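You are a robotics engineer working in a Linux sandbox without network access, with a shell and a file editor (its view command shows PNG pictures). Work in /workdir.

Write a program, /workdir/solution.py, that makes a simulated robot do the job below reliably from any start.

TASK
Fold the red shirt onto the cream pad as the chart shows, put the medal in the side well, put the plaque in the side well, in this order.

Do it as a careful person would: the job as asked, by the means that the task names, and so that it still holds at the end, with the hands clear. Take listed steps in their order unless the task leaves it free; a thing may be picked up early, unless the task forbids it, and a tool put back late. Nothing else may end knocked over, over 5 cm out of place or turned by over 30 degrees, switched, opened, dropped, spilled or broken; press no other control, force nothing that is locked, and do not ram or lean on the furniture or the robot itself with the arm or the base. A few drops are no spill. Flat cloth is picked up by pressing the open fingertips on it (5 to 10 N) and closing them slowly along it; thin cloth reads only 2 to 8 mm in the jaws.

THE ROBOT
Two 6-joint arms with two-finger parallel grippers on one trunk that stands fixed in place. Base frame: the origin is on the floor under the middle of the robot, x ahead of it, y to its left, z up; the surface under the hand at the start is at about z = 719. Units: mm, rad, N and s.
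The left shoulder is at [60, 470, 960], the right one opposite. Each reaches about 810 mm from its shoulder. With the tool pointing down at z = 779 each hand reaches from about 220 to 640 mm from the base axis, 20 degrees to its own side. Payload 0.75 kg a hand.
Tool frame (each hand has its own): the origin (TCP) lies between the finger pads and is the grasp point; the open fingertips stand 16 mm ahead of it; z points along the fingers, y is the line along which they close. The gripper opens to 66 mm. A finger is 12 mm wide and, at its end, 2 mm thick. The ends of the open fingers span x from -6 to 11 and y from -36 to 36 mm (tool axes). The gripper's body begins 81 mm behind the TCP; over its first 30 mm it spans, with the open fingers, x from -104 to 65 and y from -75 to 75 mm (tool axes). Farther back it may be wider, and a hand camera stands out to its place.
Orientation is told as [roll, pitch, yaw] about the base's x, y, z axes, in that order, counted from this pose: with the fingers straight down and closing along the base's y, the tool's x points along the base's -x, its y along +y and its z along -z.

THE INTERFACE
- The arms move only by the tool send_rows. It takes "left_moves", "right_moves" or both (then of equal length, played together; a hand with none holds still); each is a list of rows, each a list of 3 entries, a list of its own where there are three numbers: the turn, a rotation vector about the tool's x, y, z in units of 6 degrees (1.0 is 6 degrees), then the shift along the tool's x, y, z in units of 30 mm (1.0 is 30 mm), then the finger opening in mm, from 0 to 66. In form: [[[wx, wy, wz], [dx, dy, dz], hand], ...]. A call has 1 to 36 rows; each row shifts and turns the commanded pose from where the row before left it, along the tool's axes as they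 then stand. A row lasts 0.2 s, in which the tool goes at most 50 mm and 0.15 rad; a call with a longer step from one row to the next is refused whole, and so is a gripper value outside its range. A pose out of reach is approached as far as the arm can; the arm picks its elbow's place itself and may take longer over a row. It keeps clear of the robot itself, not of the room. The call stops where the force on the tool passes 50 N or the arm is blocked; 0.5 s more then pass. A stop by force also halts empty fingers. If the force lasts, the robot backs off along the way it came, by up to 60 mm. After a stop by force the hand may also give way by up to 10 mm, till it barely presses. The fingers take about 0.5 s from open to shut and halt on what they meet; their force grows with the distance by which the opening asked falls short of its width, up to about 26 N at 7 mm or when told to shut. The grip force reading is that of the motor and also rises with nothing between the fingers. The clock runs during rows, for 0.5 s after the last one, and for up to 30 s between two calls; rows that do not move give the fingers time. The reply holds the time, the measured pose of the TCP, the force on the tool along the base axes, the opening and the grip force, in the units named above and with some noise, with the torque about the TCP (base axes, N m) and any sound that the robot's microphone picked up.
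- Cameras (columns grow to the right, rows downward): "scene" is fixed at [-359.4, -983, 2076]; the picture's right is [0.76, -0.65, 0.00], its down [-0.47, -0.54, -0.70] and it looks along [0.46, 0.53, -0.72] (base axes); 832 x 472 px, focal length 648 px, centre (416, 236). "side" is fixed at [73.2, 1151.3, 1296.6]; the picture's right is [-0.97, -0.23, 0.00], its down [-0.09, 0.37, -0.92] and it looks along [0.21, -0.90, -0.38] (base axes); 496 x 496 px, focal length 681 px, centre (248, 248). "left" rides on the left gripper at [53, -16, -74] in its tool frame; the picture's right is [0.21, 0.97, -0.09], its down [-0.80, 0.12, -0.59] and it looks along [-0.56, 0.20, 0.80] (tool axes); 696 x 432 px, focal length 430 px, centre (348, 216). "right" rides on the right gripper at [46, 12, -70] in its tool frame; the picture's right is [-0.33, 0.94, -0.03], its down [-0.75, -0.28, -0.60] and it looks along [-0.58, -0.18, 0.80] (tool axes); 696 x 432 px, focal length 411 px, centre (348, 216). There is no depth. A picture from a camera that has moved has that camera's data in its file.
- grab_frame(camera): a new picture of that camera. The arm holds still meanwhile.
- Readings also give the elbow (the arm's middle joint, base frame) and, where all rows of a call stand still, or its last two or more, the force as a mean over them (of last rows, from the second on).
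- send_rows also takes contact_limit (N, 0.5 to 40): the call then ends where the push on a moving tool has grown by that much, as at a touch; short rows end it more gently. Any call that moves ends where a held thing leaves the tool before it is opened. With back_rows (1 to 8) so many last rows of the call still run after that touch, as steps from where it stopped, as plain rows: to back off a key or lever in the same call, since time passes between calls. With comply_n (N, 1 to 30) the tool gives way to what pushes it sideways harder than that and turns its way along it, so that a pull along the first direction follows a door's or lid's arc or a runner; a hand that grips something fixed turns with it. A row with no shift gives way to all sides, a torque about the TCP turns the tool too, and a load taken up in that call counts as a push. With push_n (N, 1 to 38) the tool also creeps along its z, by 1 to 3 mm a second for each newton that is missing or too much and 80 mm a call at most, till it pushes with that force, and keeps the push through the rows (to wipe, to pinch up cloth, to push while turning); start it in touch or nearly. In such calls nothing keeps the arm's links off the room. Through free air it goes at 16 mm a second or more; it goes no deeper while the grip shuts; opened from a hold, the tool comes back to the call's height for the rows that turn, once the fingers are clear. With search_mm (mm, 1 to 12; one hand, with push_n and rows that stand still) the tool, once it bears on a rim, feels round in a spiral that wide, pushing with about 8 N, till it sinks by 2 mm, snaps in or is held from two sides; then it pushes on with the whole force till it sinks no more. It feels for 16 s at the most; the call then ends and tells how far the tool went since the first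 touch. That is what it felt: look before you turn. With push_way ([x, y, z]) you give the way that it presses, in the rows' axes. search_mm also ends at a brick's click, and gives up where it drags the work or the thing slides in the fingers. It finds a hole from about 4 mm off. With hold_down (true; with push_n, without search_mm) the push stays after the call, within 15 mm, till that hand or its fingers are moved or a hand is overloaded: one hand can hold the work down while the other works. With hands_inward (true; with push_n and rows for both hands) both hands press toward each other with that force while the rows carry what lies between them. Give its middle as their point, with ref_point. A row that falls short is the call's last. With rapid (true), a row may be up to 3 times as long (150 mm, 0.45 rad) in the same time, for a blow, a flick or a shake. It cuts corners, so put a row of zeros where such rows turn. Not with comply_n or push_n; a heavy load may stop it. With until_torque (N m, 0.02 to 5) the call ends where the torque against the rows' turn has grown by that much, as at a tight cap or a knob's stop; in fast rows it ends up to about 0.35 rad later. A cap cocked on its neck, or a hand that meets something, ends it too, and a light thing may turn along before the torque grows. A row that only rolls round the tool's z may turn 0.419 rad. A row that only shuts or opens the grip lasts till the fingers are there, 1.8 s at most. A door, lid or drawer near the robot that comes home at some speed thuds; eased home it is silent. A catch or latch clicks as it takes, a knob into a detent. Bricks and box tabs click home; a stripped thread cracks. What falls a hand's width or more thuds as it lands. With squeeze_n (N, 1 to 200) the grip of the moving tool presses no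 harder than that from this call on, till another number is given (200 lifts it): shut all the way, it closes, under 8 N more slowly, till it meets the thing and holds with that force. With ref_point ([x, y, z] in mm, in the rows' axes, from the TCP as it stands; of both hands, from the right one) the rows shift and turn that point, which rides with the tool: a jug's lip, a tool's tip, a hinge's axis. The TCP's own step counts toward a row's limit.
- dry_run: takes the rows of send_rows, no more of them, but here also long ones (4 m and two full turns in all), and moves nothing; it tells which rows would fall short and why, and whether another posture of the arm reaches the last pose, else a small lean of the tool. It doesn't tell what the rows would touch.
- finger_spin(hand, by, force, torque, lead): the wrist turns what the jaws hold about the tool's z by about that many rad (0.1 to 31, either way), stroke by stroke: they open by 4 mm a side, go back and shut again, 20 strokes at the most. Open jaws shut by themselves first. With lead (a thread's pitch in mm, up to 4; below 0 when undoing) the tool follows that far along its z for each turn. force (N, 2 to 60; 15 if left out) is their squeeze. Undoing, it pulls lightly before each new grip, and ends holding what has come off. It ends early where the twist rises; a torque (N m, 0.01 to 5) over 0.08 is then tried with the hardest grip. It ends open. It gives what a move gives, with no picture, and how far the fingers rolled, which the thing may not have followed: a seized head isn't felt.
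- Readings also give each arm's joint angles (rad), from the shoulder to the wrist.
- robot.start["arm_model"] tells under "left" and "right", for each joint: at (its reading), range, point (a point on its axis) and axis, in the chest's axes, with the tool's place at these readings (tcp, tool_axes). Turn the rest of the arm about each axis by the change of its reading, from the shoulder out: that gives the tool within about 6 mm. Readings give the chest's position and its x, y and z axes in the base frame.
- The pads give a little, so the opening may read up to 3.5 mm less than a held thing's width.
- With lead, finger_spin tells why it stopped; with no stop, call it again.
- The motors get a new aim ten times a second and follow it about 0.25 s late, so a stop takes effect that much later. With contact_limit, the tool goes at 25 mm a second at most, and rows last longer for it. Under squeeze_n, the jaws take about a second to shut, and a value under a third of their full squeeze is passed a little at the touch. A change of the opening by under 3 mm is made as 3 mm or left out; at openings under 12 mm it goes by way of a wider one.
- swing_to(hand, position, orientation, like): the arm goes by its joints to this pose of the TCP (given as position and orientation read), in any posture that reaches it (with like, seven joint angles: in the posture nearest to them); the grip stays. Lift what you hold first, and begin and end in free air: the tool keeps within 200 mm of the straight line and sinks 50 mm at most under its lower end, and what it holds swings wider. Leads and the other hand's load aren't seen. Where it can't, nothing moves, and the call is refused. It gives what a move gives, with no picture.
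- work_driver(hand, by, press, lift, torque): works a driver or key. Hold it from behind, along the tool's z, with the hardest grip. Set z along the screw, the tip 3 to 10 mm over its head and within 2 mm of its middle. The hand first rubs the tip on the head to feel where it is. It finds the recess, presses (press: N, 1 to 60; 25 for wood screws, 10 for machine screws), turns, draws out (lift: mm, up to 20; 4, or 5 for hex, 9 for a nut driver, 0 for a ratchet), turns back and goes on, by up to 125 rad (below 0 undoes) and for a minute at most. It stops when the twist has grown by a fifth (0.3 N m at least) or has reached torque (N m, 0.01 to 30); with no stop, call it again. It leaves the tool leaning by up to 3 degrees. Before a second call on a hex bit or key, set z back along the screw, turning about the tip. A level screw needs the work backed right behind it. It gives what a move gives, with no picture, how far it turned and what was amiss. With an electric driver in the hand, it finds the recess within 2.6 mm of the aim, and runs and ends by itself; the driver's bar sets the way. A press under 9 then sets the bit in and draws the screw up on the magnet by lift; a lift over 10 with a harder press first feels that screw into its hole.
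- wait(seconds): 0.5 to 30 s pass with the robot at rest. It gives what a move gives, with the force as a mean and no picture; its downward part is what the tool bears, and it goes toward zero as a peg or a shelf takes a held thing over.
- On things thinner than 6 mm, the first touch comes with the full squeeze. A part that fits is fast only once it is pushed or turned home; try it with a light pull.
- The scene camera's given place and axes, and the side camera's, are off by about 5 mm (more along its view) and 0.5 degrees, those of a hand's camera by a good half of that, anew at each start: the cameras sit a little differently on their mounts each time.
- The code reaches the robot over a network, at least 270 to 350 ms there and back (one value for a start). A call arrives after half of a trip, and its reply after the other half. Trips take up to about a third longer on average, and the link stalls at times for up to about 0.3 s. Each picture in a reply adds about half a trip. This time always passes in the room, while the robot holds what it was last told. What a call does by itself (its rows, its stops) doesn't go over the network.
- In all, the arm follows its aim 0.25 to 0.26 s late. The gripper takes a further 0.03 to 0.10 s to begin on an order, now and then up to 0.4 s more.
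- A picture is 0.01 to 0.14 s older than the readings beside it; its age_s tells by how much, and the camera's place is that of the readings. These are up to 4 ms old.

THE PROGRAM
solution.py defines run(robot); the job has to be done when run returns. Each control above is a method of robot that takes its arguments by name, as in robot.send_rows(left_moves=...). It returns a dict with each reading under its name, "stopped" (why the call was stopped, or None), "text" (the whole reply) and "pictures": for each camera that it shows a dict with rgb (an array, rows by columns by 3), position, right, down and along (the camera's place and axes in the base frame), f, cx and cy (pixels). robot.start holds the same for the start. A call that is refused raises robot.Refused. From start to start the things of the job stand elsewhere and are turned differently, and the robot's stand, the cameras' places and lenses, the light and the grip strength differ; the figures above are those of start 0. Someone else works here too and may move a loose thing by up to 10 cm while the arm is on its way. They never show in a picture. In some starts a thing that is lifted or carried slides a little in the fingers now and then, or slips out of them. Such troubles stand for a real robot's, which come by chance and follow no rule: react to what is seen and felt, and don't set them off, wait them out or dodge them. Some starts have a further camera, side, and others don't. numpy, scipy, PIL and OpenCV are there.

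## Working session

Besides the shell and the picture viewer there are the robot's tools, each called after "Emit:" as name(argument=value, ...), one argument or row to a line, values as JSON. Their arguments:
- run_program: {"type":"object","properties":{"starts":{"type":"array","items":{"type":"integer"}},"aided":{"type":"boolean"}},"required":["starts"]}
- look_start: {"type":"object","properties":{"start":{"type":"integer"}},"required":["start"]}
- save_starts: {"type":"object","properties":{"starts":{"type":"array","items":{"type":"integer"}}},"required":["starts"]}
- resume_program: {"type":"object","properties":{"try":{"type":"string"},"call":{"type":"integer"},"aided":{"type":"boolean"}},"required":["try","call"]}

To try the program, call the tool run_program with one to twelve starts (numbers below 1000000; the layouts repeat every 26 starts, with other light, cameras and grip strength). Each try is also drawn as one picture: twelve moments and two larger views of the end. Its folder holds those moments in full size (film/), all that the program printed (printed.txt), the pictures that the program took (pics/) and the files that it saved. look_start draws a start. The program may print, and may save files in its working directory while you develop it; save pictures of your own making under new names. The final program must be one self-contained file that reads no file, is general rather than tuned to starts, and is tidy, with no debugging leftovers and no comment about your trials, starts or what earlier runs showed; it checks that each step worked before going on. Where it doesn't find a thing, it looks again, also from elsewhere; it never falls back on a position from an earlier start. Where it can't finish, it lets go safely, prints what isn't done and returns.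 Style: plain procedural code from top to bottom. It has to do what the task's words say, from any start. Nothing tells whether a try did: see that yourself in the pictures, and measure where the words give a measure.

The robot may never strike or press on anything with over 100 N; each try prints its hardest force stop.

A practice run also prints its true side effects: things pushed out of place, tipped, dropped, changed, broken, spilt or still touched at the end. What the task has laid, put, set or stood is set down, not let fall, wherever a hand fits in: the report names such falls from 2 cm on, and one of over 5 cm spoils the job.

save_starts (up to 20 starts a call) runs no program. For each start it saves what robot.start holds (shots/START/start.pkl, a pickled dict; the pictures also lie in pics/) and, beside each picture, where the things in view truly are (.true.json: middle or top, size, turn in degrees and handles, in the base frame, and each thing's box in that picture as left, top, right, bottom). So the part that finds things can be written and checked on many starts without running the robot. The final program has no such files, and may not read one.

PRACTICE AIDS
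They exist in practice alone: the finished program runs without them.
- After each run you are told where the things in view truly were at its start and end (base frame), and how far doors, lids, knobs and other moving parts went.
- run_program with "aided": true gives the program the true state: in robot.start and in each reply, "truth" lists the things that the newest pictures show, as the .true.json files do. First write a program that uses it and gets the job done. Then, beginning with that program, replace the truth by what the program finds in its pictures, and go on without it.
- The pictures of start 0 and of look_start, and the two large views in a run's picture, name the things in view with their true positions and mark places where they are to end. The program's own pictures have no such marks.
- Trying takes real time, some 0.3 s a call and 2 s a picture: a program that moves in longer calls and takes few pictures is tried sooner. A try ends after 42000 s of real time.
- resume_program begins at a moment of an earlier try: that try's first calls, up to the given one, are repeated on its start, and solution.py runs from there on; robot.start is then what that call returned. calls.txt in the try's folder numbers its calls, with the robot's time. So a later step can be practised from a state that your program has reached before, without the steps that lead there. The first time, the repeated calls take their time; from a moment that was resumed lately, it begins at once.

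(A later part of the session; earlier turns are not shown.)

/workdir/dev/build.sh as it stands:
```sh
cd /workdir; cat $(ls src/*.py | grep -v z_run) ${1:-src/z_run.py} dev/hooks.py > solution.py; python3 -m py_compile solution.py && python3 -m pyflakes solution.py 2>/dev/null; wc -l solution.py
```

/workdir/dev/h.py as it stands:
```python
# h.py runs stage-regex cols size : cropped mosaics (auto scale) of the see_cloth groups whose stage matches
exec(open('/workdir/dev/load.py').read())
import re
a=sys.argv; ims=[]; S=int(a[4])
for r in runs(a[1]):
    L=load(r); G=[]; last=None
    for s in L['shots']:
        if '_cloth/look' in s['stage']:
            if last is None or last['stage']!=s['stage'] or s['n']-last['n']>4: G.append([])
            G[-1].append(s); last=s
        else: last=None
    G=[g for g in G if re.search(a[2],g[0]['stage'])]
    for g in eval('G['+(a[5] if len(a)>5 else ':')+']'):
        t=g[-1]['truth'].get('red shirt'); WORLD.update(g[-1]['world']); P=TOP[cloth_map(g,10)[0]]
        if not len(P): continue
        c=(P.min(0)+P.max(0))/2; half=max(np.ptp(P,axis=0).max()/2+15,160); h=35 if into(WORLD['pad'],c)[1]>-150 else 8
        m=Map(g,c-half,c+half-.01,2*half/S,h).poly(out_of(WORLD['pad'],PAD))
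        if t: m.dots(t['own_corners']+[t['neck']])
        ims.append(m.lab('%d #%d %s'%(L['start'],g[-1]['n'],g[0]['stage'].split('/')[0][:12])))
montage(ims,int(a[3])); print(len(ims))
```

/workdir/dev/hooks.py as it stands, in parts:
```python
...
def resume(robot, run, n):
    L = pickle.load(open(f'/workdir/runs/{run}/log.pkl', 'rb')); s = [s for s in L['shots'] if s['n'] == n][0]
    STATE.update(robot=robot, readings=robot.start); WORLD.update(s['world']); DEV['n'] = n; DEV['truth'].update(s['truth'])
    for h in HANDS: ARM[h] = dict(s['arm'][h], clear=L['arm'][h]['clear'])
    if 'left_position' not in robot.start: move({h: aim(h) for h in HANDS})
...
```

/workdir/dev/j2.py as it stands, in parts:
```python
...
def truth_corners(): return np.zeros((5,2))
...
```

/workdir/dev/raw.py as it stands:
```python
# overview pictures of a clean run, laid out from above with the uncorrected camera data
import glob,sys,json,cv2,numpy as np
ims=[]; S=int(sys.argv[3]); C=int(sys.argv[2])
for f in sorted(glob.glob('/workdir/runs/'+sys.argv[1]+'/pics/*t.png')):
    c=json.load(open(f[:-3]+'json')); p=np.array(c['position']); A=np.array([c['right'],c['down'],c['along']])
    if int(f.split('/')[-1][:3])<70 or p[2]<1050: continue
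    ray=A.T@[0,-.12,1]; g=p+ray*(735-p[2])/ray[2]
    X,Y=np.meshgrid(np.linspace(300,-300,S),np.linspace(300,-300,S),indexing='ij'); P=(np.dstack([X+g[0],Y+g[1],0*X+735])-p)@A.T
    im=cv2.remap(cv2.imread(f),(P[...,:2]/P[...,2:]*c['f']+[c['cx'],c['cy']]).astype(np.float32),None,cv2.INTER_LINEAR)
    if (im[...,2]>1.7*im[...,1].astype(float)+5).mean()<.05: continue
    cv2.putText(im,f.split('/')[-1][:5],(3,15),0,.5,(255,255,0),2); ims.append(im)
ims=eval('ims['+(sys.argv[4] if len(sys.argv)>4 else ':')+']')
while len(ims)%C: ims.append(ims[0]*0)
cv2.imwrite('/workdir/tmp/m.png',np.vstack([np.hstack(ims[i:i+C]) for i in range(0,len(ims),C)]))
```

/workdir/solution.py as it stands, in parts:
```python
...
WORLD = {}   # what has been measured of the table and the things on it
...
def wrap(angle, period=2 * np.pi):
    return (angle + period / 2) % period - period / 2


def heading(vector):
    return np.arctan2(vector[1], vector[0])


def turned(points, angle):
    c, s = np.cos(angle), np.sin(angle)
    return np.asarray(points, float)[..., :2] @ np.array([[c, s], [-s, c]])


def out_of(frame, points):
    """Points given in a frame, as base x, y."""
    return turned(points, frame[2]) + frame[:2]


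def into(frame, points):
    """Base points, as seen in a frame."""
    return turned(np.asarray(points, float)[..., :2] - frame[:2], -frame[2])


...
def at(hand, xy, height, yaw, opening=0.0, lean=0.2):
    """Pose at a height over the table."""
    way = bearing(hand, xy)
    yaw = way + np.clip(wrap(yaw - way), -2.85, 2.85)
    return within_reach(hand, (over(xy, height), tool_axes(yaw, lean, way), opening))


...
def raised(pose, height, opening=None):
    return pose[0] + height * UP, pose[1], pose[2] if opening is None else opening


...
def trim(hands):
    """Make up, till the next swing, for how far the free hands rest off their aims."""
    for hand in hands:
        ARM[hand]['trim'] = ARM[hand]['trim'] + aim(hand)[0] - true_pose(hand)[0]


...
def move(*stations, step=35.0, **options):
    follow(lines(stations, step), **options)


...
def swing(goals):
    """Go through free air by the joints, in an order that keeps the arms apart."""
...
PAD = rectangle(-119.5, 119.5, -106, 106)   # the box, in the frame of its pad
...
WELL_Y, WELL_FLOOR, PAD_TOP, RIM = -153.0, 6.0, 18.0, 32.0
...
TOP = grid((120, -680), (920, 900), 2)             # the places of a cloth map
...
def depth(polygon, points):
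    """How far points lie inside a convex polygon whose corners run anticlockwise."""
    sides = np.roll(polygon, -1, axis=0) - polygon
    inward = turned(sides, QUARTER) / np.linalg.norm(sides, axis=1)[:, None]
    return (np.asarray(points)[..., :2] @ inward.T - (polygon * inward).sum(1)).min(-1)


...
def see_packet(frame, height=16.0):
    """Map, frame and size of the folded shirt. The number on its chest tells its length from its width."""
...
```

Emit:
run_program(
  starts=[2081,2108,2136,2163,2191,2218,2246,2273,2301,2328,2360,2390],
)

```text
start 2081: the program ran to its end; ended at 578 s after 291 calls; force stops 0; side effects: none; picture: runs/063_start2081/film.png
truly, at the start (base frame, mm): red shirt middle [354.0, -26.0, 742.0], its own corners (two of the hem, then the upper outer ends) [[301.0, -45.0, 723.0], [358.0, -21.0, 722.0], [380.0, -91.0, 721.0], [321.0, 92.0, 721.0]], the middle of its top edge [403.0, 4.0, 722.0], 22% lying open; medal middle [426.0, -229.0, 730.0], turned -90.0 degrees; side well top [427.0, 333.0, 726.0], turned -92.0 degrees; plaque middle [267.0, -283.0, 729.0], turned 63.0 degrees
truly, at the end (base frame, mm): red shirt middle [420.0, 492.0, 749.0], its own corners (two of the hem, then the upper outer ends) [[540.0, 513.0, 750.0], [539.0, 468.0, 754.0], [437.0, 551.0, 748.0], [427.0, 446.0, 752.0]], the middle of its top edge [510.0, 495.0, 748.0], 28% lying open; medal middle [482.0, 329.0, 736.0], turned -1.0 degrees; side well top [427.0, 333.0, 726.0], turned -92.0 degrees; plaque middle [379.0, 336.0, 735.0], turned 89.0 degrees; shadow box middle [430.0, 444.0, 736.0], turned -92.0 degrees; pad middle [430.0, 487.0, 734.0]
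truly, parts that move: white frame strut turns from 0 (shut) to 38 (open) degrees: 38.4 at the start, 38.4 to 38.4 on the way, 38.4 at the end
Carrying the medal: a move was stopped in row 9 (right hand): the held thing left the tool; the commanded pose is now the measured one
The shirt is 226 by 180 mm, 4 mm off the middle and 1 degrees askew; it sticks out by 13 mm at most.

start 2108: the program ran to its end; ended at 541 s after 281 calls; force stops 0; side effects: none; picture: runs/063_start2108/film.png
truly, at the start (base frame, mm): red shirt middle [407.0, -23.0, 748.0], its own corners (two of the hem, then the upper outer ends) [[352.0, -31.0, 729.0], [412.0, -19.0, 728.0], [421.0, -92.0, 727.0], [397.0, 100.0, 727.0]], the middle of its top edge [461.0, -2.0, 728.0], 22% lying open; medal middle [433.0, -235.0, 735.0], turned -121.0 degrees; side well top [485.0, 293.0, 732.0], turned -101.0 degrees; plaque middle [283.0, -255.0, 734.0], turned 167.0 degrees; shadow box middle [506.0, 402.0, 742.0], turned -101.0 degrees; pad middle [514.0, 444.0, 740.0]
truly, at the end (base frame, mm): red shirt middle [502.0, 436.0, 756.0], its own corners (two of the hem, then the upper outer ends) [[623.0, 427.0, 755.0], [608.0, 365.0, 761.0], [485.0, 437.0, 750.0], [488.0, 406.0, 756.0]], the middle of its top edge [592.0, 407.0, 752.0], 27% lying open; medal middle [535.0, 286.0, 741.0], turned -101.0 degrees; side well top [485.0, 293.0, 732.0], turned -101.0 degrees; plaque middle [441.0, 302.0, 740.0], turned 79.0 degrees; shadow box middle [506.0, 402.0, 742.0], turned -101.0 degrees; pad middle [513.0, 444.0, 740.0]; spray bottle trigger middle [597.0, -748.0, 1091.0], turned to -0.0 degrees (shut 0.0, open 20.0)
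truly, parts that move: spray bottle trigger turns from 0 (shut) to 20 (open) degrees: -0 at the start, -0 to -0 on the way, -0 at the end
The shirt is 220 by 176 mm, 10 mm off the middle and 7 degrees askew; it sticks out by 8 mm at most.

start 2136: the program ran to its end; ended at 549 s after 274 calls; force stops 0; side effects: none; picture: runs/063_start2136/film.png
truly, at the start (base frame, mm): red shirt middle [380.0, 11.0, 743.0], its own corners (two of the hem, then the upper outer ends) [[325.0, 7.0, 724.0], [386.0, 15.0, 723.0], [389.0, -58.0, 722.0], [379.0, 135.0, 723.0]], the middle of its top edge [436.0, 28.0, 723.0], 22% lying open; medal middle [336.0, -367.0, 730.0], turned -87.0 degrees; side well top [343.0, 331.0, 727.0], turned -86.0 degrees; plaque middle [427.0, -358.0, 730.0], turned -157.0 degrees
truly, at the end (base frame, mm): red shirt middle [321.0, 485.0, 751.0], its own corners (two of the hem, then the upper outer ends) [[430.0, 514.0, 752.0], [429.0, 488.0, 756.0], [339.0, 551.0, 749.0], [316.0, 450.0, 752.0]], the middle of its top edge [417.0, 493.0, 758.0], 26% lying open; medal middle [393.0, 333.0, 736.0], turned 4.0 degrees; side well top [343.0, 332.0, 727.0], turned -86.0 degrees; plaque middle [297.0, 332.0, 736.0], turned -85.0 degrees; shadow box middle [335.0, 442.0, 737.0], turned -86.0 degrees; pad middle [331.0, 485.0, 735.0]; large picture frame middle [641.0, 479.0, 729.0], turned 96.0 degrees; grey frame glass middle [641.0, 479.0, 728.0], turned 96.0 degrees; spotted backing board middle [641.0, 479.0, 726.0], turned 96.0 degrees
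truly, parts that move: spray bottle trigger turns from 0 (shut) to 20 (open) degrees: -0 at the start, -0 to -0 on the way, -0 at the end; white frame strut turns from 0 (shut) to 38 (open) degrees: 38.4 at the start, 38.4 to 38.4 on the way, 38.4 at the end
The shirt is 217 by 173 mm, 3 mm off the middle and 0 degrees askew; it sticks out by 6 mm at most.

start 2163: the program ran to its end; ended at 503 s after 267 calls; force stops 0; side effects: none; picture: runs/063_start2163/film.png
truly, at the start (base frame, mm): red shirt middle [400.0, 58.0, 735.0], its own corners (two of the hem, then the upper outer ends) [[347.0, 41.0, 716.0], [405.0, 63.0, 715.0], [425.0, -7.0, 714.0], [370.0, 177.0, 715.0]], the middle of its top edge [450.0, 87.0, 715.0], 22% lying open; medal middle [268.0, -232.0, 723.0], turned -74.0 degrees; side well top [491.0, 334.0, 719.0], turned -103.0 degrees; plaque middle [396.0, -284.0, 722.0], turned -86.0 degrees
truly, at the end (base frame, mm): red shirt middle [524.0, 475.0, 743.0], its own corners (two of the hem, then the upper outer ends) [[624.0, 470.0, 748.0], [613.0, 389.0, 738.0], [515.0, 520.0, 740.0], [548.0, 451.0, 742.0]], the middle of its top edge [606.0, 430.0, 737.0], 27% lying open; medal middle [543.0, 325.0, 729.0], turned -14.0 degrees; side well top [491.0, 334.0, 719.0], turned -103.0 degrees; plaque middle [451.0, 344.0, 728.0], turned -103.0 degrees; shadow box middle [516.0, 441.0, 729.0], turned -103.0 degrees; pad middle [526.0, 484.0, 727.0]; spray bottle middle [477.0, -738.0, 988.0], turned -82.0 degrees
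truly, parts that move: white frame strut turns from 0 (shut) to 38 (open) degrees: 38.4 at the start, 38.4 to 38.4 on the way, 38.4 at the end
The shirt is 205 by 194 mm, 13 mm off the middle and 1 degrees askew; it sticks out by 22 mm at most.
Not done: folding the shirt as neatly as the chart shows.

start 2191: the program ran to its end; ended at 518 s after 259 calls; force stops 0; side effects: none; picture: runs/063_start2191/film.png
truly, at the start (base frame, mm): red shirt middle [350.0, 160.0, 738.0], its own corners (two of the hem, then the upper outer ends) [[295.0, 149.0, 719.0], [355.0, 165.0, 717.0], [367.0, 92.0, 717.0], [334.0, 282.0, 717.0]], the middle of its top edge [403.0, 183.0, 718.0], 22% lying open; medal middle [244.0, -200.0, 726.0], turned -119.0 degrees; side well top [393.0, 459.0, 722.0], turned -99.0 degrees; plaque middle [400.0, -154.0, 725.0], turned 161.0 degrees; shadow box middle [411.0, 568.0, 732.0], turned -99.0 degrees; pad middle [418.0, 611.0, 730.0]
truly, at the end (base frame, mm): red shirt middle [423.0, 614.0, 746.0], its own corners (two of the hem, then the upper outer ends) [[529.0, 641.0, 744.0], [532.0, 592.0, 750.0], [402.0, 622.0, 745.0], [419.0, 578.0, 747.0]], the middle of its top edge [508.0, 588.0, 746.0], 25% lying open; medal middle [446.0, 450.0, 732.0], turned 170.0 degrees; side well top [393.0, 459.0, 722.0], turned -99.0 degrees; plaque middle [344.0, 467.0, 731.0], turned 80.0 degrees; spray bottle trigger middle [523.0, -672.0, 1081.0], turned to -0.0 degrees (shut 0.0, open 20.0); shadow box middle [411.0, 568.0, 732.0], turned -99.0 degrees; spray bottle middle [560.0, -674.0, 991.0], turned -4.0 degrees; pad middle [417.0, 612.0, 730.0]
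truly, parts that move: spray bottle trigger turns from 0 (shut) to 20 (open) degrees: -0 at the start, -0 to -0 on the way, -0 at the end
The shirt is 206 by 170 mm, 13 mm off the middle and 7 degrees askew; it sticks out by 15 mm at most.
Not done: folding the shirt as neatly as the chart shows.

start 2218: the program ran to its end; ended at 548 s after 265 calls; force stops 0; side effects: none; picture: runs/063_start2218/film.png
truly, at the start (base frame, mm): red shirt middle [399.0, -20.0, 746.0], its own corners (two of the hem, then the upper outer ends) [[344.0, -24.0, 727.0], [405.0, -16.0, 726.0], [408.0, -90.0, 726.0], [400.0, 103.0, 726.0]], the middle of its top edge [455.0, -4.0, 726.0], 22% lying open; medal middle [324.0, -254.0, 735.0], turned -107.0 degrees; side well top [395.0, 351.0, 730.0], turned -89.0 degrees; plaque middle [437.0, -257.0, 733.0], turned -157.0 degrees; shadow box middle [392.0, 461.0, 740.0], turned -89.0 degrees
truly, at the end (base frame, mm): red shirt middle [391.0, 511.0, 753.0], its own corners (two of the hem, then the upper outer ends) [[501.0, 565.0, 756.0], [502.0, 514.0, 757.0], [430.0, 561.0, 751.0], [399.0, 466.0, 756.0]], the middle of its top edge [483.0, 518.0, 755.0], 28% lying open; medal middle [445.0, 353.0, 741.0], turned -88.0 degrees; side well top [395.0, 351.0, 730.0], turned -89.0 degrees; plaque middle [344.0, 352.0, 739.0], turned 91.0 degrees; shadow box middle [392.0, 462.0, 740.0], turned -89.0 degrees; pad middle [391.0, 505.0, 738.0]
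truly, parts that move: spray bottle trigger turns from 0 (shut) to 20 (open) degrees: -0 at the start, -0 to -0 on the way, -0 at the end; white frame strut turns from 0 (shut) to 38 (open) degrees: 38.4 at the start, 38.4 to 38.4 on the way, 38.4 at the end
The shirt is 213 by 185 mm, 9 mm off the middle and 2 degrees askew; it sticks out by 6 mm at most.

start 2246: the program ran to its end; ended at 572 s after 285 calls; force stops 0; side effects: none; picture: runs/063_start2246/film.png
truly, at the start (base frame, mm): red shirt middle [467.0, 54.0, 734.0], its own corners (two of the hem, then the upper outer ends) [[420.0, 24.0, 715.0], [470.0, 60.0, 714.0], [507.0, -3.0, 713.0], [408.0, 162.0, 714.0]], the middle of its top edge [507.0, 94.0, 714.0], 22% lying open; medal middle [409.0, -233.0, 723.0], turned -64.0 degrees; side well top [412.0, 411.0, 718.0], turned -70.0 degrees; plaque middle [588.0, -181.0, 721.0], turned 99.0 degrees; shadow box middle [374.0, 514.0, 728.0], turned -70.0 degrees; pad middle [359.0, 555.0, 726.0]
truly, at the end (base frame, mm): red shirt middle [359.0, 557.0, 742.0], its own corners (two of the hem, then the upper outer ends) [[448.0, 612.0, 740.0], [464.0, 571.0, 741.0], [347.0, 568.0, 740.0], [369.0, 539.0, 744.0]], the middle of its top edge [453.0, 585.0, 737.0], 25% lying open; medal middle [462.0, 432.0, 729.0], turned -159.0 degrees; side well top [411.0, 410.0, 718.0], turned -70.0 degrees; plaque middle [364.0, 393.0, 727.0], turned -70.0 degrees; shadow box middle [373.0, 514.0, 728.0], turned -70.0 degrees; pad middle [358.0, 554.0, 726.0]
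truly, parts that move: spray bottle trigger turns from 0 (shut) to 20 (open) degrees: -0 at the start, -0 to -0 on the way, -0 at the end; white frame strut turns from 0 (shut) to 38 (open) degrees: 38.4 at the start, 38.4 to 38.4 on the way, 38.4 at the end
The shirt is 206 by 170 mm, 5 mm off the middle and 2 degrees askew; it sticks out by 13 mm at most.

start 2273: the program ran to its end; ended at 498 s after 252 calls; force stops 0; side effects: none; picture: runs/063_start2273/film.png
truly, at the start (base frame, mm): red shirt middle [326.0, -104.0, 743.0], its own corners (two of the hem, then the upper outer ends) [[280.0, -134.0, 724.0], [329.0, -97.0, 723.0], [368.0, -160.0, 722.0], [266.0, 4.0, 723.0]], the middle of its top edge [366.0, -62.0, 723.0], 22% lying open; medal middle [304.0, -270.0, 731.0], turned -99.0 degrees; side well top [435.0, 284.0, 727.0], turned -97.0 degrees; plaque middle [424.0, -330.0, 729.0], turned 145.0 degrees
truly, at the end (base frame, mm): red shirt middle [455.0, 439.0, 750.0], its own corners (two of the hem, then the upper outer ends) [[565.0, 450.0, 751.0], [563.0, 425.0, 746.0], [443.0, 472.0, 747.0], [459.0, 414.0, 752.0]], the middle of its top edge [546.0, 438.0, 757.0], 26% lying open; medal middle [489.0, 276.0, 737.0], turned -97.0 degrees; side well top [435.0, 285.0, 727.0], turned -97.0 degrees; plaque middle [394.0, 293.0, 735.0], turned 83.0 degrees; pad middle [453.0, 437.0, 735.0]; shadow box middle [448.0, 395.0, 737.0], turned -97.0 degrees
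truly, parts that move: white frame strut turns from 0 (shut) to 38 (open) degrees: 38.4 at the start, 38.4 to 38.4 on the way, 38.4 at the end
The shirt is 214 by 174 mm, 11 mm off the middle and 1 degrees askew; it sticks out by 9 mm at most.

start 2301: the program ran to its end; ended at 546 s after 275 calls; force stops 0; side effects: none; picture: runs/063_start2301/film.png
truly, at the start (base frame, mm): red shirt middle [410.0, -79.0, 743.0], its own corners (two of the hem, then the upper outer ends) [[378.0, -124.0, 724.0], [411.0, -71.0, 723.0], [469.0, -116.0, 723.0], [315.0, 0.0, 723.0]], the middle of its top edge [433.0, -25.0, 723.0], 22% lying open; medal middle [380.0, -294.0, 731.0], turned -61.0 degrees; side well top [365.0, 305.0, 728.0], turned -81.0 degrees; plaque middle [498.0, -309.0, 731.0], turned 19.0 degrees
truly, at the end (base frame, mm): red shirt middle [331.0, 472.0, 751.0], its own corners (two of the hem, then the upper outer ends) [[434.0, 527.0, 750.0], [433.0, 499.0, 757.0], [341.0, 537.0, 749.0], [340.0, 448.0, 752.0]], the middle of its top edge [425.0, 491.0, 760.0], 25% lying open; medal middle [408.0, 319.0, 737.0], turned 9.0 degrees; side well top [362.0, 308.0, 728.0], turned -81.0 degrees; plaque middle [314.0, 302.0, 737.0], turned -80.0 degrees; pad middle [337.0, 459.0, 736.0]; shadow box middle [345.0, 417.0, 738.0], turned -81.0 degrees; large picture frame middle [612.0, 511.0, 729.0], turned 100.0 degrees; grey frame glass middle [612.0, 511.0, 728.0], turned 100.0 degrees; spotted backing board middle [612.0, 511.0, 726.0], turned 100.0 degrees
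truly, parts that move: white frame strut turns from 0 (shut) to 38 (open) degrees: 38.3 at the start, 38.3 to 38.3 on the way, 38.3 at the end; spray bottle trigger turns from 0 (shut) to 20 (open) degrees: -0 at the start, -0 to -0 on the way, -0 at the end
The shirt is 209 by 173 mm, 13 mm off the middle and 4 degrees askew; it sticks out by 6 mm at most.
Carrying the medal: a move was stopped in row 16 (right hand): the held thing left the tool; the commanded pose is now the measured one

start 2328: the program ran to its end; ended at 550 s after 276 calls; force stops 0; side effects: none; picture: runs/063_start2328/film.png
truly, at the start (base frame, mm): red shirt middle [363.0, -75.0, 742.0], its own corners (two of the hem, then the upper outer ends) [[312.0, -96.0, 723.0], [368.0, -70.0, 722.0], [393.0, -139.0, 721.0], [325.0, 42.0, 721.0]], the middle of its top edge [411.0, -43.0, 722.0], 22% lying open; medal middle [281.0, -328.0, 729.0], turned -106.0 degrees; side well top [342.0, 272.0, 726.0], turned -87.0 degrees; plaque middle [407.0, -362.0, 728.0], turned -106.0 degrees; shadow box middle [337.0, 382.0, 736.0], turned -87.0 degrees
truly, at the end (base frame, mm): red shirt middle [333.0, 421.0, 749.0], its own corners (two of the hem, then the upper outer ends) [[431.0, 474.0, 747.0], [431.0, 422.0, 747.0], [320.0, 404.0, 747.0], [347.0, 386.0, 754.0]], the middle of its top edge [430.0, 423.0, 756.0], 26% lying open; medal middle [389.0, 278.0, 735.0], turned -88.0 degrees; side well top [341.0, 274.0, 726.0], turned -88.0 degrees; plaque middle [294.0, 274.0, 734.0], turned -88.0 degrees; pad middle [335.0, 427.0, 734.0]; shadow box middle [337.0, 384.0, 736.0], turned -88.0 degrees; large picture frame middle [638.0, 419.0, 727.0],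 turned 92.0 degrees; grey frame glass middle [638.0, 419.0, 726.0], turned 92.0 degrees; spotted backing board middle [638.0, 419.0, 724.0], turned 92.0 degrees; spray bottle middle [573.0, -799.0, 995.0], turned 7.0 degrees
truly, parts that move: white frame strut turns from 0 (shut) to 38 (open) degrees: 38.4 at the start, 38.4 to 38.4 on the way, 38.4 at the end
The shirt is 208 by 180 mm, 4 mm off the middle and 3 degrees askew; it sticks out by 8 mm at most.

start 2360: the program ran to its end; ended at 536 s after 265 calls; force stops 0; side effects: none; picture: runs/063_start2360/film.png
truly, at the start (base frame, mm): red shirt middle [392.0, -164.0, 735.0], its own corners (two of the hem, then the upper outer ends) [[336.0, -162.0, 716.0], [398.0, -161.0, 715.0], [392.0, -234.0, 714.0], [406.0, -42.0, 715.0]], the middle of its top edge [449.0, -155.0, 715.0], 22% lying open; medal middle [351.0, -366.0, 722.0], turned -94.0 degrees; side well top [519.0, 235.0, 719.0], turned -101.0 degrees; plaque middle [482.0, -394.0, 721.0], turned 78.0 degrees
truly, at the end (base frame, mm): red shirt middle [538.0, 394.0, 743.0], its own corners (two of the hem, then the upper outer ends) [[639.0, 402.0, 749.0], [645.0, 339.0, 743.0], [564.0, 452.0, 740.0], [556.0, 340.0, 746.0]], the middle of its top edge [634.0, 366.0, 745.0], 26% lying open; medal middle [571.0, 233.0, 728.0], turned -10.0 degrees; side well top [514.0, 238.0, 719.0], turned -101.0 degrees; plaque middle [469.0, 247.0, 727.0], turned 80.0 degrees; pad middle [543.0, 388.0, 727.0]; shadow box middle [535.0, 346.0, 729.0], turned -101.0 degrees
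truly, parts that move: white frame strut turns from 0 (shut) to 38 (open) degrees: 38.4 at the start, 38.4 to 38.4 on the way, 38.4 at the end
The shirt is 207 by 176 mm, 6 mm off the middle and 2 degrees askew; it sticks out by 9 mm at most.

start 2390: the program ran to its end; ended at 600 s after 304 calls; force stops 0; side effects: none; picture: runs/063_start2390/film.png
truly, at the start (base frame, mm): red shirt middle [517.0, 45.0, 735.0], its own corners (two of the hem, then the upper outer ends) [[466.0, 22.0, 716.0], [521.0, 51.0, 715.0], [549.0, -17.0, 715.0], [473.0, 160.0, 715.0]], the middle of its top edge [563.0, 80.0, 715.0], 22% lying open; medal middle [389.0, -242.0, 722.0], turned -114.0 degrees; side well top [562.0, 307.0, 719.0], turned -93.0 degrees; plaque middle [538.0, -277.0, 722.0], turned -96.0 degrees
truly, at the end (base frame, mm): red shirt middle [561.0, 454.0, 742.0], its own corners (two of the hem, then the upper outer ends) [[671.0, 479.0, 745.0], [675.0, 406.0, 745.0], [582.0, 511.0, 740.0], [563.0, 420.0, 745.0]], the middle of its top edge [650.0, 432.0, 742.0], 27% lying open; medal middle [616.0, 306.0, 728.0], turned -92.0 degrees; side well top [562.0, 307.0, 719.0], turned -93.0 degrees; plaque middle [521.0, 307.0, 728.0], turned -93.0 degrees; pad middle [570.0, 460.0, 727.0]; shadow box middle [568.0, 417.0, 729.0], turned -93.0 degrees
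truly, parts that move: spray bottle trigger turns from 0 (shut) to 20 (open) degrees: -0 at the start, -0 to -0 on the way, -0 at the end; white frame strut turns from 0 (shut) to 38 (open) degrees: 38.5 at the start, 38.5 to 38.5 on the way, 38.5 at the end
The shirt is 215 by 193 mm, 6 mm off the middle and 1 degrees askew; it sticks out by 8 mm at most.
Carrying the medal: a move was stopped in row 6 (right hand): the held thing left the tool; the commanded pose is now the measured one
Carrying the medal: a move was stopped in row 6 (right hand): the held thing left the tool; the commanded pose is now the measured one
Carrying the plaque: a move was stopped in row 8 (right hand): the held thing left the tool; the commanded pose is now the measured one
```

```bash
cd /workdir && python3 dev/fin.py 063; cp tmp/m.png tmp/m1.png; python3 dev/raw.py 063_start2163 6 240 6:30
```

```text
(no output)
```

View /workdir/tmp/m1.png

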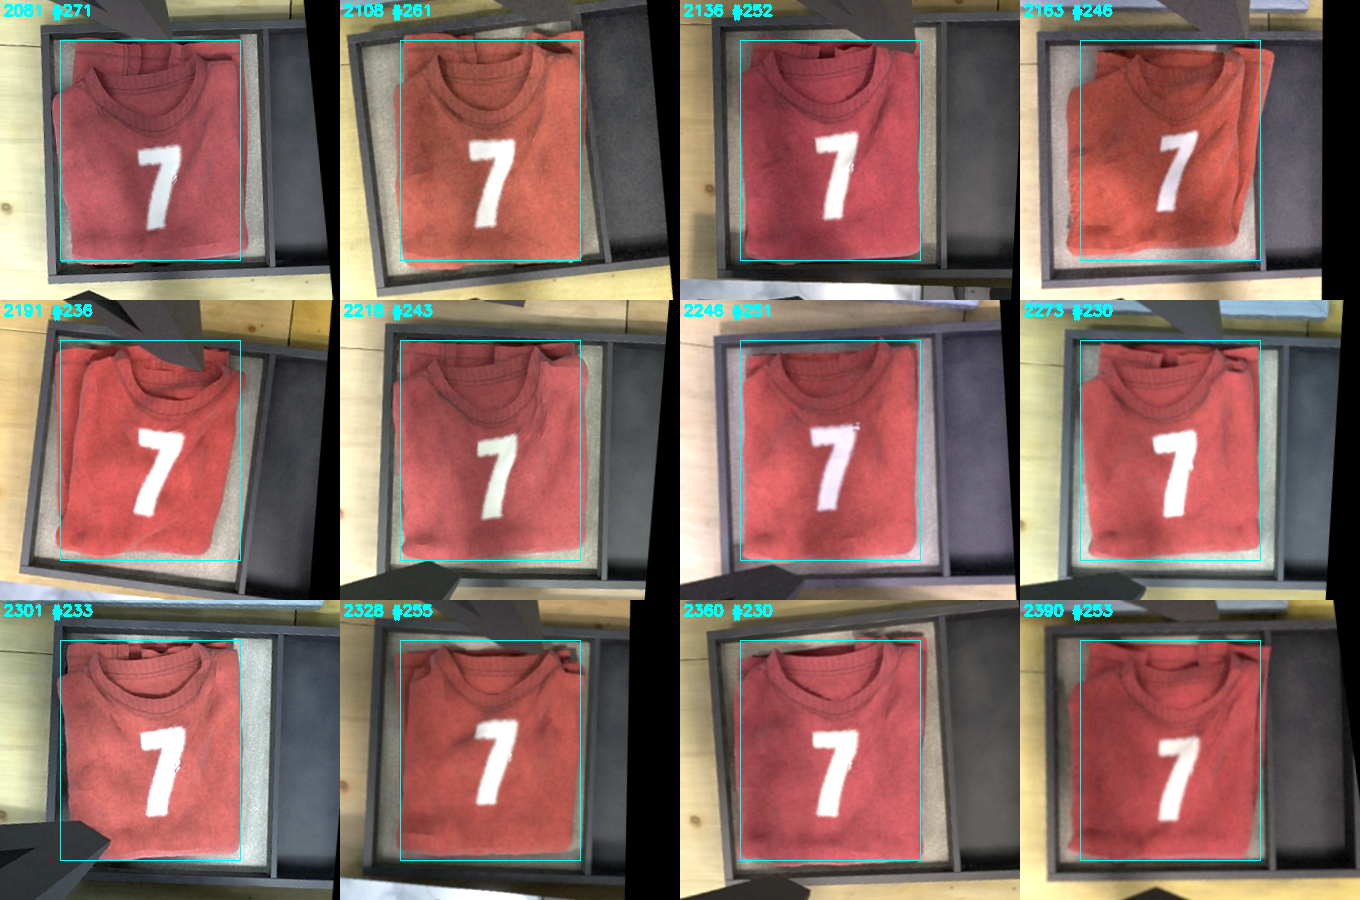

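View /workdir/tmp/m.png

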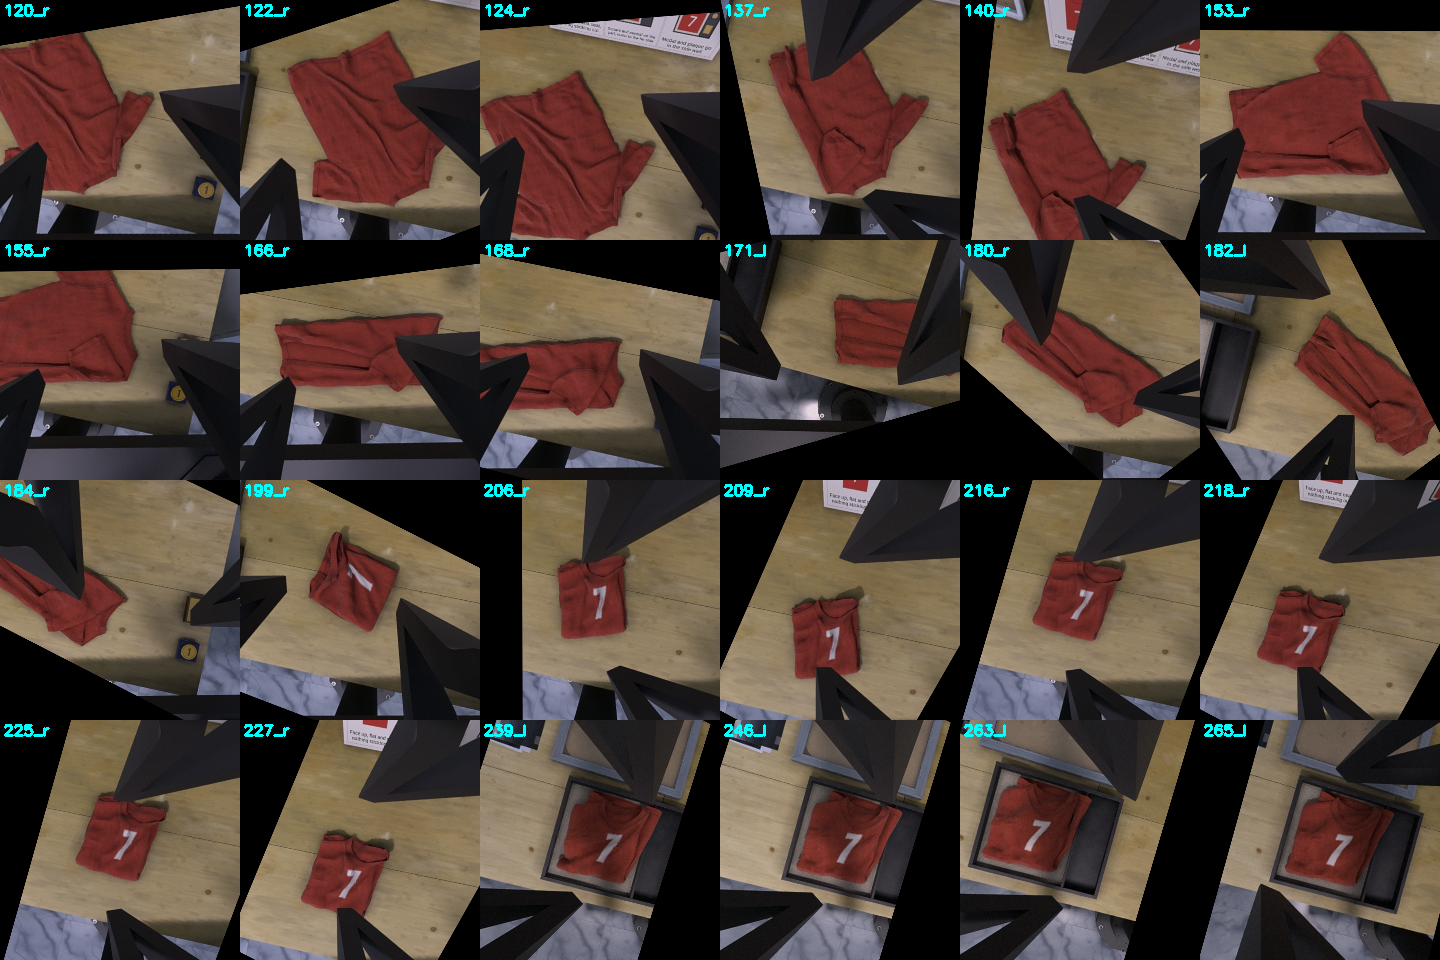

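```bash
cd /workdir && cat dev/hooks.py; cat tmp/t1.py; grep -n "def touch_down" -A32 src/*.py | cut -d- -f3-; grep -n "def shove" -A16 src/*.py| cut -d- -f3-; grep -n "def trim" -A10 src/*.py| cut -d- -f3-; grep -n "def fit_rectangle" -A20 src/*.py| cut -d- -f3-; grep -n "def shoot_cloth" -A26 src/*.py| cut -d- -f3-; for r in 060_start479 060_start484 061_start488 060_start470 059_start453; do grep -B1 "^onpad" runs/$r/out.txt | cut -c1-120; done
```

```text
# ======== development hooks
import pickle, time, traceback, sys
np.set_printoptions(precision=2, suppress=True, linewidth=220)
OUT = open('out.txt', 'w'); DEV = dict(n=0, t0=time.time(), shots=[], truth={})
def say(*a): print(*a, file=OUT, flush=True)
def stage(): return '/'.join(f.name for f in traceback.extract_stack() if f.name in globals() and f.name not in ('run', 'fold_shirt', 'attempt', 'run0', 'stage', 'follow', 'photograph', 'photograph0'))
class Spy:
    def __init__(s, robot): s.r = robot; s.start = robot.start; s.Refused = robot.Refused; s.note(robot.start)
    def note(s, r):
        for t in r.get('truth', []): DEV['truth'][t['name']] = t
    def send_rows(s, **kw):
        try: r = s.r.send_rows(**kw)
        except s.Refused as e: say('REFUSED', e); raise
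        DEV['n'] += 1; s.note(r); return r
    def grab_frame(s, **kw):
        r = s.r.grab_frame(**kw); DEV['n'] += 1; s.note(r); return r
def extra(r): return {k: v for k, v in r.items() if k not in ('truth', 'text', 'pictures', 't', 'stopped', 'arm_model') and not k.startswith(('left_', 'right_', 'chest')) and 'allow' not in k}
def shirt_truth():
    t = DEV['truth'].get('red shirt')
    return '' if not t else 'S ' + str(np.array(t['own_corners'] + [t['neck']]).astype(int).tolist()).replace(' ', '') + ' top %d' % t['top_z']
def truth_corners():
    t = DEV['truth'].get('red shirt')
    return np.array(t['own_corners'] + [t['neck']])[:, :2] if t else np.zeros((5, 2))
MEDALS = [(260,-348),(426,-229),(433,-235),(348,-421),(336,-367),(268,-232),(609,-136),(244,-200),(324,-254),(394,-269),(409,-233),(304,-270),(425,-251),(380,-294),(281,-328),(306,-320),(363,-279),(444,-271),(453,-220),(324,-362),(351,-366),(275,-448),(222,-353),(405,-309),(389,-242),(331,-306)]
def LAYOUT():
    if 'layout' not in WORLD:
        t = [t for t in STATE['robot'].start.get('truth', []) if t['name'] == 'medal']
        WORLD['layout'] = int(np.linalg.norm(np.array(MEDALS) - t[0]['centre'][:2], axis=1).argmin()) if t else -1
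    return WORLD['layout']
def resume(robot, run, n):
    L = pickle.load(open(f'/workdir/runs/{run}/log.pkl', 'rb')); s = [s for s in L['shots'] if s['n'] == n][0]
    STATE.update(robot=robot, readings=robot.start); WORLD.update(s['world']); DEV['n'] = n; DEV['truth'].update(s['truth'])
    for h in HANDS: ARM[h] = dict(s['arm'][h], clear=L['arm'][h]['clear'])
    if 'left_position' not in robot.start: move({h: aim(h) for h in HANDS})
follow0 = follow
def follow(paths, **kw):
    try: follow0(paths, **kw)
    finally:
        r = STATE['readings']
        say('#%d t%.0f r%d' % (DEV['n'], r['t'], time.time() - DEV['t0']), stage(), *['| %s %s e%s F%s w%.1f' % (h[0], (true_pose(h)[0] - WORLD['z'] * UP).round().astype(int), (true_pose(h)[0] - aim(h)[0]).round().astype(int), np.round(r[h + '_force']).astype(int), width(h)) for h in paths], str(extra(r) or '')[:200])
photograph0 = photograph
def photograph(hand):
    shot = photograph0(hand)
    DEV['shots'].append(dict(shot, rgb=cv2.imencode('.png', shot['rgb'])[1], stage=stage(), n=DEV['n'], truth=dict(DEV['truth']), world=dict(WORLD), arm={h: {k: v for k, v in ARM[h].items() if k != 'clear'} for h in HANDS}))
    say('#%d shot %d' % (DEV['n'], len(DEV['shots']) - 1), hand, stage(), shirt_truth() if 'survey' not in stage() else '')
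    return shot
run0 = run
def run(robot):
    try: run0(Spy(robot))
    except Exception: say(traceback.format_exc()); print('crashed')
    finally: pickle.dump(dict(shots=DEV['shots'], arm=ARM, world=WORLD, truth=DEV['truth']), open('log.pkl', 'wb'))
def run0(robot):
    resume(robot,'059_start459',NN)
    smooth_on_pad()
src/a_arm.py:344:def touch_down(poses, press):
    """Lower the fingertips till they bear on what lies under them, and return poses that press that much deeper."""
    move({hand: raised(pose, 75) for hand, pose in poses.items()}, {hand: raised(pose, 28) for hand, pose in poses.items()})
    trim(poses)
    move({hand: raised(pose, 8) for hand, pose in poses.items()},
         {hand: raised(pose, 8 * abs(pose[1][2, 0]) - 3) for hand, pose in poses.items()})
    for _ in range(4):
        free = {hand: raised(aim(hand), -5) for hand in poses if true_pose(hand)[0][2] - aim(hand)[0][2] < 2.5}
        if not free:
            break
        move(free)
    return {hand: raised(pose, true_pose(hand)[0][2] - pose[0][2] - press) for hand, pose in poses.items()}


def shove(hand, start, end, yaw, turn, height, opening=66.0):
    """Press the fingertips on a thing and slide it along. Near the deck they point toward the robot."""
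    def pose(share, z):
        xy = start + (end - start) * share
        inward = np.interp(xy[0] - DECK[0], [20, 100], [0.65, 0])
        return within_reach(hand, (np.r_[xy, z], tool_axes(yaw + turn * share, inward, np.pi), opening))

    first = pose(0, WORLD['z'] + height)
    swing({hand: raised(first, 100), other(hand): rest(other(hand))})
    pressed = touch_down({hand: first}, 4.0)[hand]
    move(*[{hand: pose(share, pressed[0][2])} for share in np.linspace(0, 1, 5)], step=25)
    move({hand: raised(aim(hand), 100)})
src/a_arm.py:358:def shove(hand, start, end, yaw, turn, height, opening=66.0):
    """Press the fingertips on a thing and slide it along. Near the deck they point toward the robot."""
    def pose(share, z):
        xy = start + (end - start) * share
        inward = np.interp(xy[0] - DECK[0], [20, 100], [0.65, 0])
        return within_reach(hand, (np.r_[xy, z], tool_axes(yaw + turn * share, inward, np.pi), opening))

    first = pose(0, WORLD['z'] + height)
    swing({hand: raised(first, 100), other(hand): rest(other(hand))})
    pressed = touch_down({hand: first}, 4.0)[hand]
    move(*[{hand: pose(share, pressed[0][2])} for share in np.linspace(0, 1, 5)], step=25)
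    move({hand: raised(aim(hand), 100)})
src/a_arm.py:239:def trim(hands):
    """Make up, till the next swing, for how far the free hands rest off their aims."""
    for hand in hands:
        ARM[hand]['trim'] = ARM[hand]['trim'] + aim(hand)[0] - true_pose(hand)[0]


def step_to(hand, pose):
    """Turn and shift of the command that lead the fingertips on to a pose despite sag and friction."""
    arm, pose = ARM[hand], within_reach(hand, pose, 0.5)
    play = np.clip(arm['play'] + (inverse(hand, pose) - inverse(hand, arm['aim'])) / 0.004, -1, 1)
    q = inverse(hand, (pose[0] + arm['trim'], pose[1]))
src/d_see.py:200:def fit_rectangle(cloth, angle):
    """Frame and size of the folded shirt, its x being the axis nearest to the angle."""
    points = TOP[cloth]

    def sides(turn):
        local = turned(points, -turn)
        found = profile(local) + profile(local[:, ::-1])
        return [np.median(side) for side in found], sum(np.minimum(abs(side - np.median(side)), 15).sum() for side in found)

    angle = min(angle + np.arange(-0.78, 0.78, 0.01), key=lambda turn: sides(turn)[1])
    x0, x1, y0, y1 = sides(angle)[0]
    return np.r_[turned([(x0 + x1) / 2, (y0 + y1) / 2], angle), angle], np.array([x1 - x0, y1 - y0])


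def survey():
    """Photograph the table from both hands, high and low and at many turns of the wrists, and measure it."""
    shots = []
    for left, right, wide in (((430, 430), (380, -430), QUARTER), ((430, 280), (400, -80), QUARTER),
                              ((420, 60), (420, -280), 0)):
        swing({'left': viewpoint('left', left, 520, wide), 'right': viewpoint('right', right, 520, wide)})
        shots += [photograph(hand) for hand in HANDS]
src/d_see.py:161:def shoot_cloth(xy, wide, height, distance):
    """As many pictures as it takes to see all of the shirt's outline."""
    shots, elsewhere = [], [out_of(WORLD['table'], [200, y]) for y in (250, 900, 520)]
    for _ in range(6):
        shots.append(look('left' if xy[1] > 0 else 'right', xy, distance, wide))
        cloth, hidden = cloth_map(shots, height)
        if not cloth.any():
            if not elsewhere:
                raise Trouble('the shirt is not seen')
            xy = elsewhere.pop()
        elif blobs(hidden, 25):
            gap = TOP[blobs(hidden)[0]]
            xy, wide = gap[np.linalg.norm(gap - TOP[cloth].mean(0), axis=1).argsort()[len(gap) * 3 // 4]], None
        else:
            break
    return shots


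def see_cloth(xy, wide=None, height=6.0, distance=450):
    return cloth_map(shoot_cloth(xy, wide, height, distance), height)[0]


def covered(cloth, points):
    cells = np.round((np.asarray(points) - TOP[0, 0]) / 2).astype(int)
    return cloth[tuple(np.moveaxis(np.clip(cells, 0, np.array(cloth.shape) - 1), -1, 0))]


#197 shot 61 left smooth_on_pad/see_packet/shoot_cloth/look S [[549,436,748],[548,378,744],[461,488,750],[467,399,751],[
onpad [-0.99 -4.07] 1.817598924540282 [203.12 193.39] [[98.0, 11.0], [104.0, -47.0], [5.0, 52.0], [21.0, -35.0], [95.0, 
#210 shot 63 left smooth_on_pad/see_packet/shoot_cloth/look S [[564,438,753],[577,391,750],[487,528,754],[523,439,758],[
onpad [-9.46 -5.82] -6.696234828417651 [211.31 194.32] [[78.0, -18.0], [95.0, -63.0], [-7.0, 66.0], [37.0, -20.0], [98.0
#205 shot 62 left smooth_on_pad/see_packet/shoot_cloth/look S [[672,433,744],[641,281,743],[608,414,736],[552,335,744],[
onpad [ 8.9  -4.01] 4.199046993084766 [199.89 204.59] [[114.0, 62.0], [110.0, -93.0], [54.0, 32.0], [13.0, -56.0], [106.
#211 shot 65 left smooth_on_pad/see_packet/shoot_cloth/look S [[607,448,756],[600,406,756],[549,526,748],[548,408,757],[
onpad [4.03 1.06] 0.1674908961518412 [205.97 182.63] [[94.0, 17.0], [95.0, -25.0], [23.0, 84.0], [44.0, -33.0], [109.0, 
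#195 shot 62 left smooth_on_pad/see_packet/shoot_cloth/look S [[558,493,752],[553,424,753],[489,482,746],[456,384,754],[
onpad [-1.24  5.41] 3.5940050043279097 [209.62 195.95] [[101.0, 68.0], [104.0, -1.0], [34.0, 49.0], [12.0, -52.0], [95.0
```

```bash
cd /workdir && cat > tmp/t2.py <<'EOF'
def report(tag):
    pad = WORLD['pad']
    cloth, packet, size = see_packet(pad, PAD_TOP + 14)
    local = into(packet, TOP[cloth])
    print(tag, into(pad, packet).round(), np.degrees(packet[2] - pad[2]).round(), size.round(), 'out F,L,N,R', (np.r_[local.max(0), -local.min(0)] - np.r_[size, size] / 2).round(), into(pad, truth_corners()).round().tolist())
    return cloth, packet, size

def push_in(packet, start, end):
    pad = WORLD['pad']
    places = out_of(packet, np.linspace(start, end, 10))
    yaw = packet[2] + wrap(heading(end - start), np.pi)
    heights = [min(depth(PAD, into(pad, xy + turned([[0, 15], [0, -15]], yaw)))) for xy in places]
    poses = [at('left', xy, np.interp(d, [7, 11], [RIM + 1, PAD_TOP + 3]), yaw, 26.0, 0.0) for xy, d in zip(places, heights)]
    swing({'left': raised(poses[0], 80)})
    move({'left': raised(poses[0], 25)})
    trim(['left'])
    move(*[{'left': pose} for pose in poses[:1] + poses])
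    move({'left': raised(poses[-2], 10)}, {'left': raised(poses[-2], 80)})

def run0(robot):
    resume(robot, RUN, NN)
    for k in range(3):
        cloth, packet, size = report('step %d' % k)
        local = into(packet, TOP[cloth])
        beyond = abs(local) - size / 2
        if beyond.max() < 12: return
        i, axis = np.unravel_index(beyond.argmax(), beyond.shape)
        out = np.eye(2)[axis] * np.sign(local[i, axis])
        place = local[(local @ out > local[i] @ out - 7) & (np.linalg.norm(local - local[i], axis=1) < 50)].mean(0)
        place = place - out * (place @ out)
        push_in(packet, place + out * (local[i] @ out + 14), place + out * (size[axis] / 2 + 4))
    report('end')
EOF
cat > dev/res.sh <<'EOF'
cd /workdir; sh dev/build.sh; cat $1 >> solution.py; echo "RUN,NN='$2',$3" >> solution.py
EOF
sh dev/res.sh tmp/t2.py 060_start484 210
```

```text
1528 solution.py
```

Emit:
resume_program(
  try="060_start484",
  call=210,
  aided=true,
)

```text
start 484: the program ran to its end; ended at 479 s after 28 calls; force stops 0; side effects: none; picture: runs/064_start484/film.png
truly, at the start (base frame, mm): red shirt middle [462.0, 2.0, 749.0], its own corners (two of the hem, then the upper outer ends) [[413.0, -24.0, 730.0], [466.0, 8.0, 729.0], [499.0, -58.0, 728.0], [412.0, 114.0, 728.0]], the middle of its top edge [506.0, 39.0, 729.0], 22% lying open; medal middle [363.0, -279.0, 737.0], turned -119.0 degrees; plaque middle [519.0, -271.0, 736.0], turned -77.0 degrees
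truly, at the end (base frame, mm): red shirt middle [475.0, 463.0, 756.0], its own corners (two of the hem, then the upper outer ends) [[562.0, 439.0, 753.0], [571.0, 395.0, 750.0], [484.0, 529.0, 754.0], [520.0, 440.0, 758.0]], the middle of its top edge [582.0, 446.0, 754.0], 28% lying open; medal middle [311.0, -459.0, 737.0], turned 175.0 degrees; side well top [472.0, 310.0, 733.0], turned -95.0 degrees; plaque middle [415.0, -467.0, 736.0], turned -94.0 degrees; pad middle [486.0, 463.0, 741.0]; shadow box middle [482.0, 420.0, 743.0], turned -95.0 degrees; spray bottle trigger middle [628.0, -691.0, 1092.0], turned to -0.0 degrees (shut 0.0, open 20.0); large picture frame middle [792.0, 412.0, 735.0], turned 84.0 degrees; grey frame glass middle [792.0, 412.0, 734.0], turned 84.0 degrees; spotted backing board middle [792.0, 412.0, 732.0], turned 84.0 degrees; spray bottle middle [646.0, -724.0, 1002.0], turned -62.0 degrees
truly, parts that move: spray bottle trigger turns from 0 (shut) to 20 (open) degrees: -0 at the start, -0 to -0 on the way, -0 at the end; white frame strut turns from 0 (shut) to 38 (open) degrees: 38.4 at the start, 38.4 to 38.4 on the way, 38.4 at the end
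step 0 [-9. -5.] -10.0 [209. 195.] out F,L,N,R [23. 21.  9. 12.] [[78.0, -18.0], [95.0, -63.0], [-7.0, 66.0], [37.0, -20.0], [98.0, -10.0]]
step 1 [-10.  -5.] -10.0 [209. 195.] out F,L,N,R [25. 22.  8. 11.] [[78.0, -18.0], [91.0, -62.0], [-7.0, 66.0], [37.0, -20.0], [98.0, -10.0]]
step 2 [-12.  -6.] -10.0 [209. 194.] out F,L,N,R [24. 22.  8. 11.] [[76.0, -17.0], [90.0, -61.0], [-8.0, 66.0], [36.0, -19.0], [97.0, -9.0]]
end [-12.  -5.] -8.0 [210. 194.] out F,L,N,R [23. 21.  9. 13.] [[75.0, -17.0], [88.0, -60.0], [-10.0, 66.0], [34.0, -19.0], [95.0, -8.0]]
```

```bash
cd /workdir; cut -c1-150 runs/064_start484/out.txt | head -24; python3 dev/h.py 064_start484 'report' 4 340
```

```text
#211 t434 r1431 report/see_packet/shoot_cloth/look/swing | l [480 471 345] e[ 0 -1  1] F[4 0 1] w65.9 
#212 shot 0 left report/see_packet/shoot_cloth/look S [[564,438,753],[577,391,750],[487,528,754],[523,439,758],[585,444,755]] top 785
#213 t437 r1433 report/see_packet/shoot_cloth/look/swing | l [582 490 344] e[-1 -1  0] F[-6 -1 -2] w65.9 
#214 shot 1 left report/see_packet/shoot_cloth/look S [[564,438,753],[577,391,750],[487,528,754],[523,439,758],[585,444,755]] top 785
#215 t440 r1436 push_in/swing | l [604 388 111] e[-4 -4 -2] F[-1  1  1] w25.9 
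#216 t441 r1437 push_in/move | l [607 388  58] e[-1 -4  0] F[0 0 1] w25.9 
#217 t444 r1456 push_in/move | l [576 403  21] e[1 2 0] F[ 4 -2 -1] w25.9 
#218 t446 r1474 push_in/move | l [581 402  99] e[ 2  3 -2] F[ 2  0 -2] w25.9 
#219 t448 r1486 report/see_packet/shoot_cloth/look/swing | l [479 472 343] e[-2  1 -2] F[ 0  0 -1] w65.9 
#220 shot 2 left report/see_packet/shoot_cloth/look S [[564,438,753],[574,393,750],[487,528,754],[523,439,758],[585,444,754]] top 785
#221 t450 r1488 report/see_packet/shoot_cloth/look/swing | l [583 491 342] e[ 0  0 -2] F[-5 -1 -2] w65.9 
#222 shot 3 left report/see_packet/shoot_cloth/look S [[564,438,753],[574,393,750],[487,528,754],[523,439,758],[585,444,754]] top 785
#223 t454 r1491 push_in/swing | l [608 393 112] e[-1 -1 -1] F[ 0 -1  0] w25.9 
#224 t455 r1491 push_in/move | l [608 393  59] e[-1  0  1] F[1 0 2] w25.9 
#225 t458 r1508 push_in/move | l [578 402  22] e[2 0 1] F[ 5 -1  0] w25.9 
#226 t460 r1524 push_in/move | l [580 402  98] e[ 1  1 -3] F[ 0  0 -1] w25.9 
#227 t462 r1534 report/see_packet/shoot_cloth/look/swing | l [479 474 343] e[-2  3 -1] F[ 1  0 -1] w65.9 
#228 shot 4 left report/see_packet/shoot_cloth/look S [[563,439,753],[573,394,750],[486,529,754],[522,440,758],[584,445,754]] top 785
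#229 t464 r1536 report/see_packet/shoot_cloth/look/swing | l [582 493 344] e[-1  4  0] F[-5 -1 -2] w65.9 
#230 shot 5 left report/see_packet/shoot_cloth/look S [[563,439,753],[573,394,750],[486,529,754],[522,440,758],[584,445,754]] top 785
#231 t468 r1539 push_in/swing | l [604 390 112] e[-3 -3 -1] F[1 0 1] w25.9 
#232 t469 r1540 push_in/move | l [605 392  57] e[-2 -2 -1] F[0 0 1] w25.9 
#233 t472 r1556 push_in/move | l [577 404  22] e[3 1 1] F[ 6 -2  0] w25.9 
#234 t473 r1569 push_in/move | l [580 405 100] e[ 2  4 -1] F[ 0  0 -2] w25.9 
4
```

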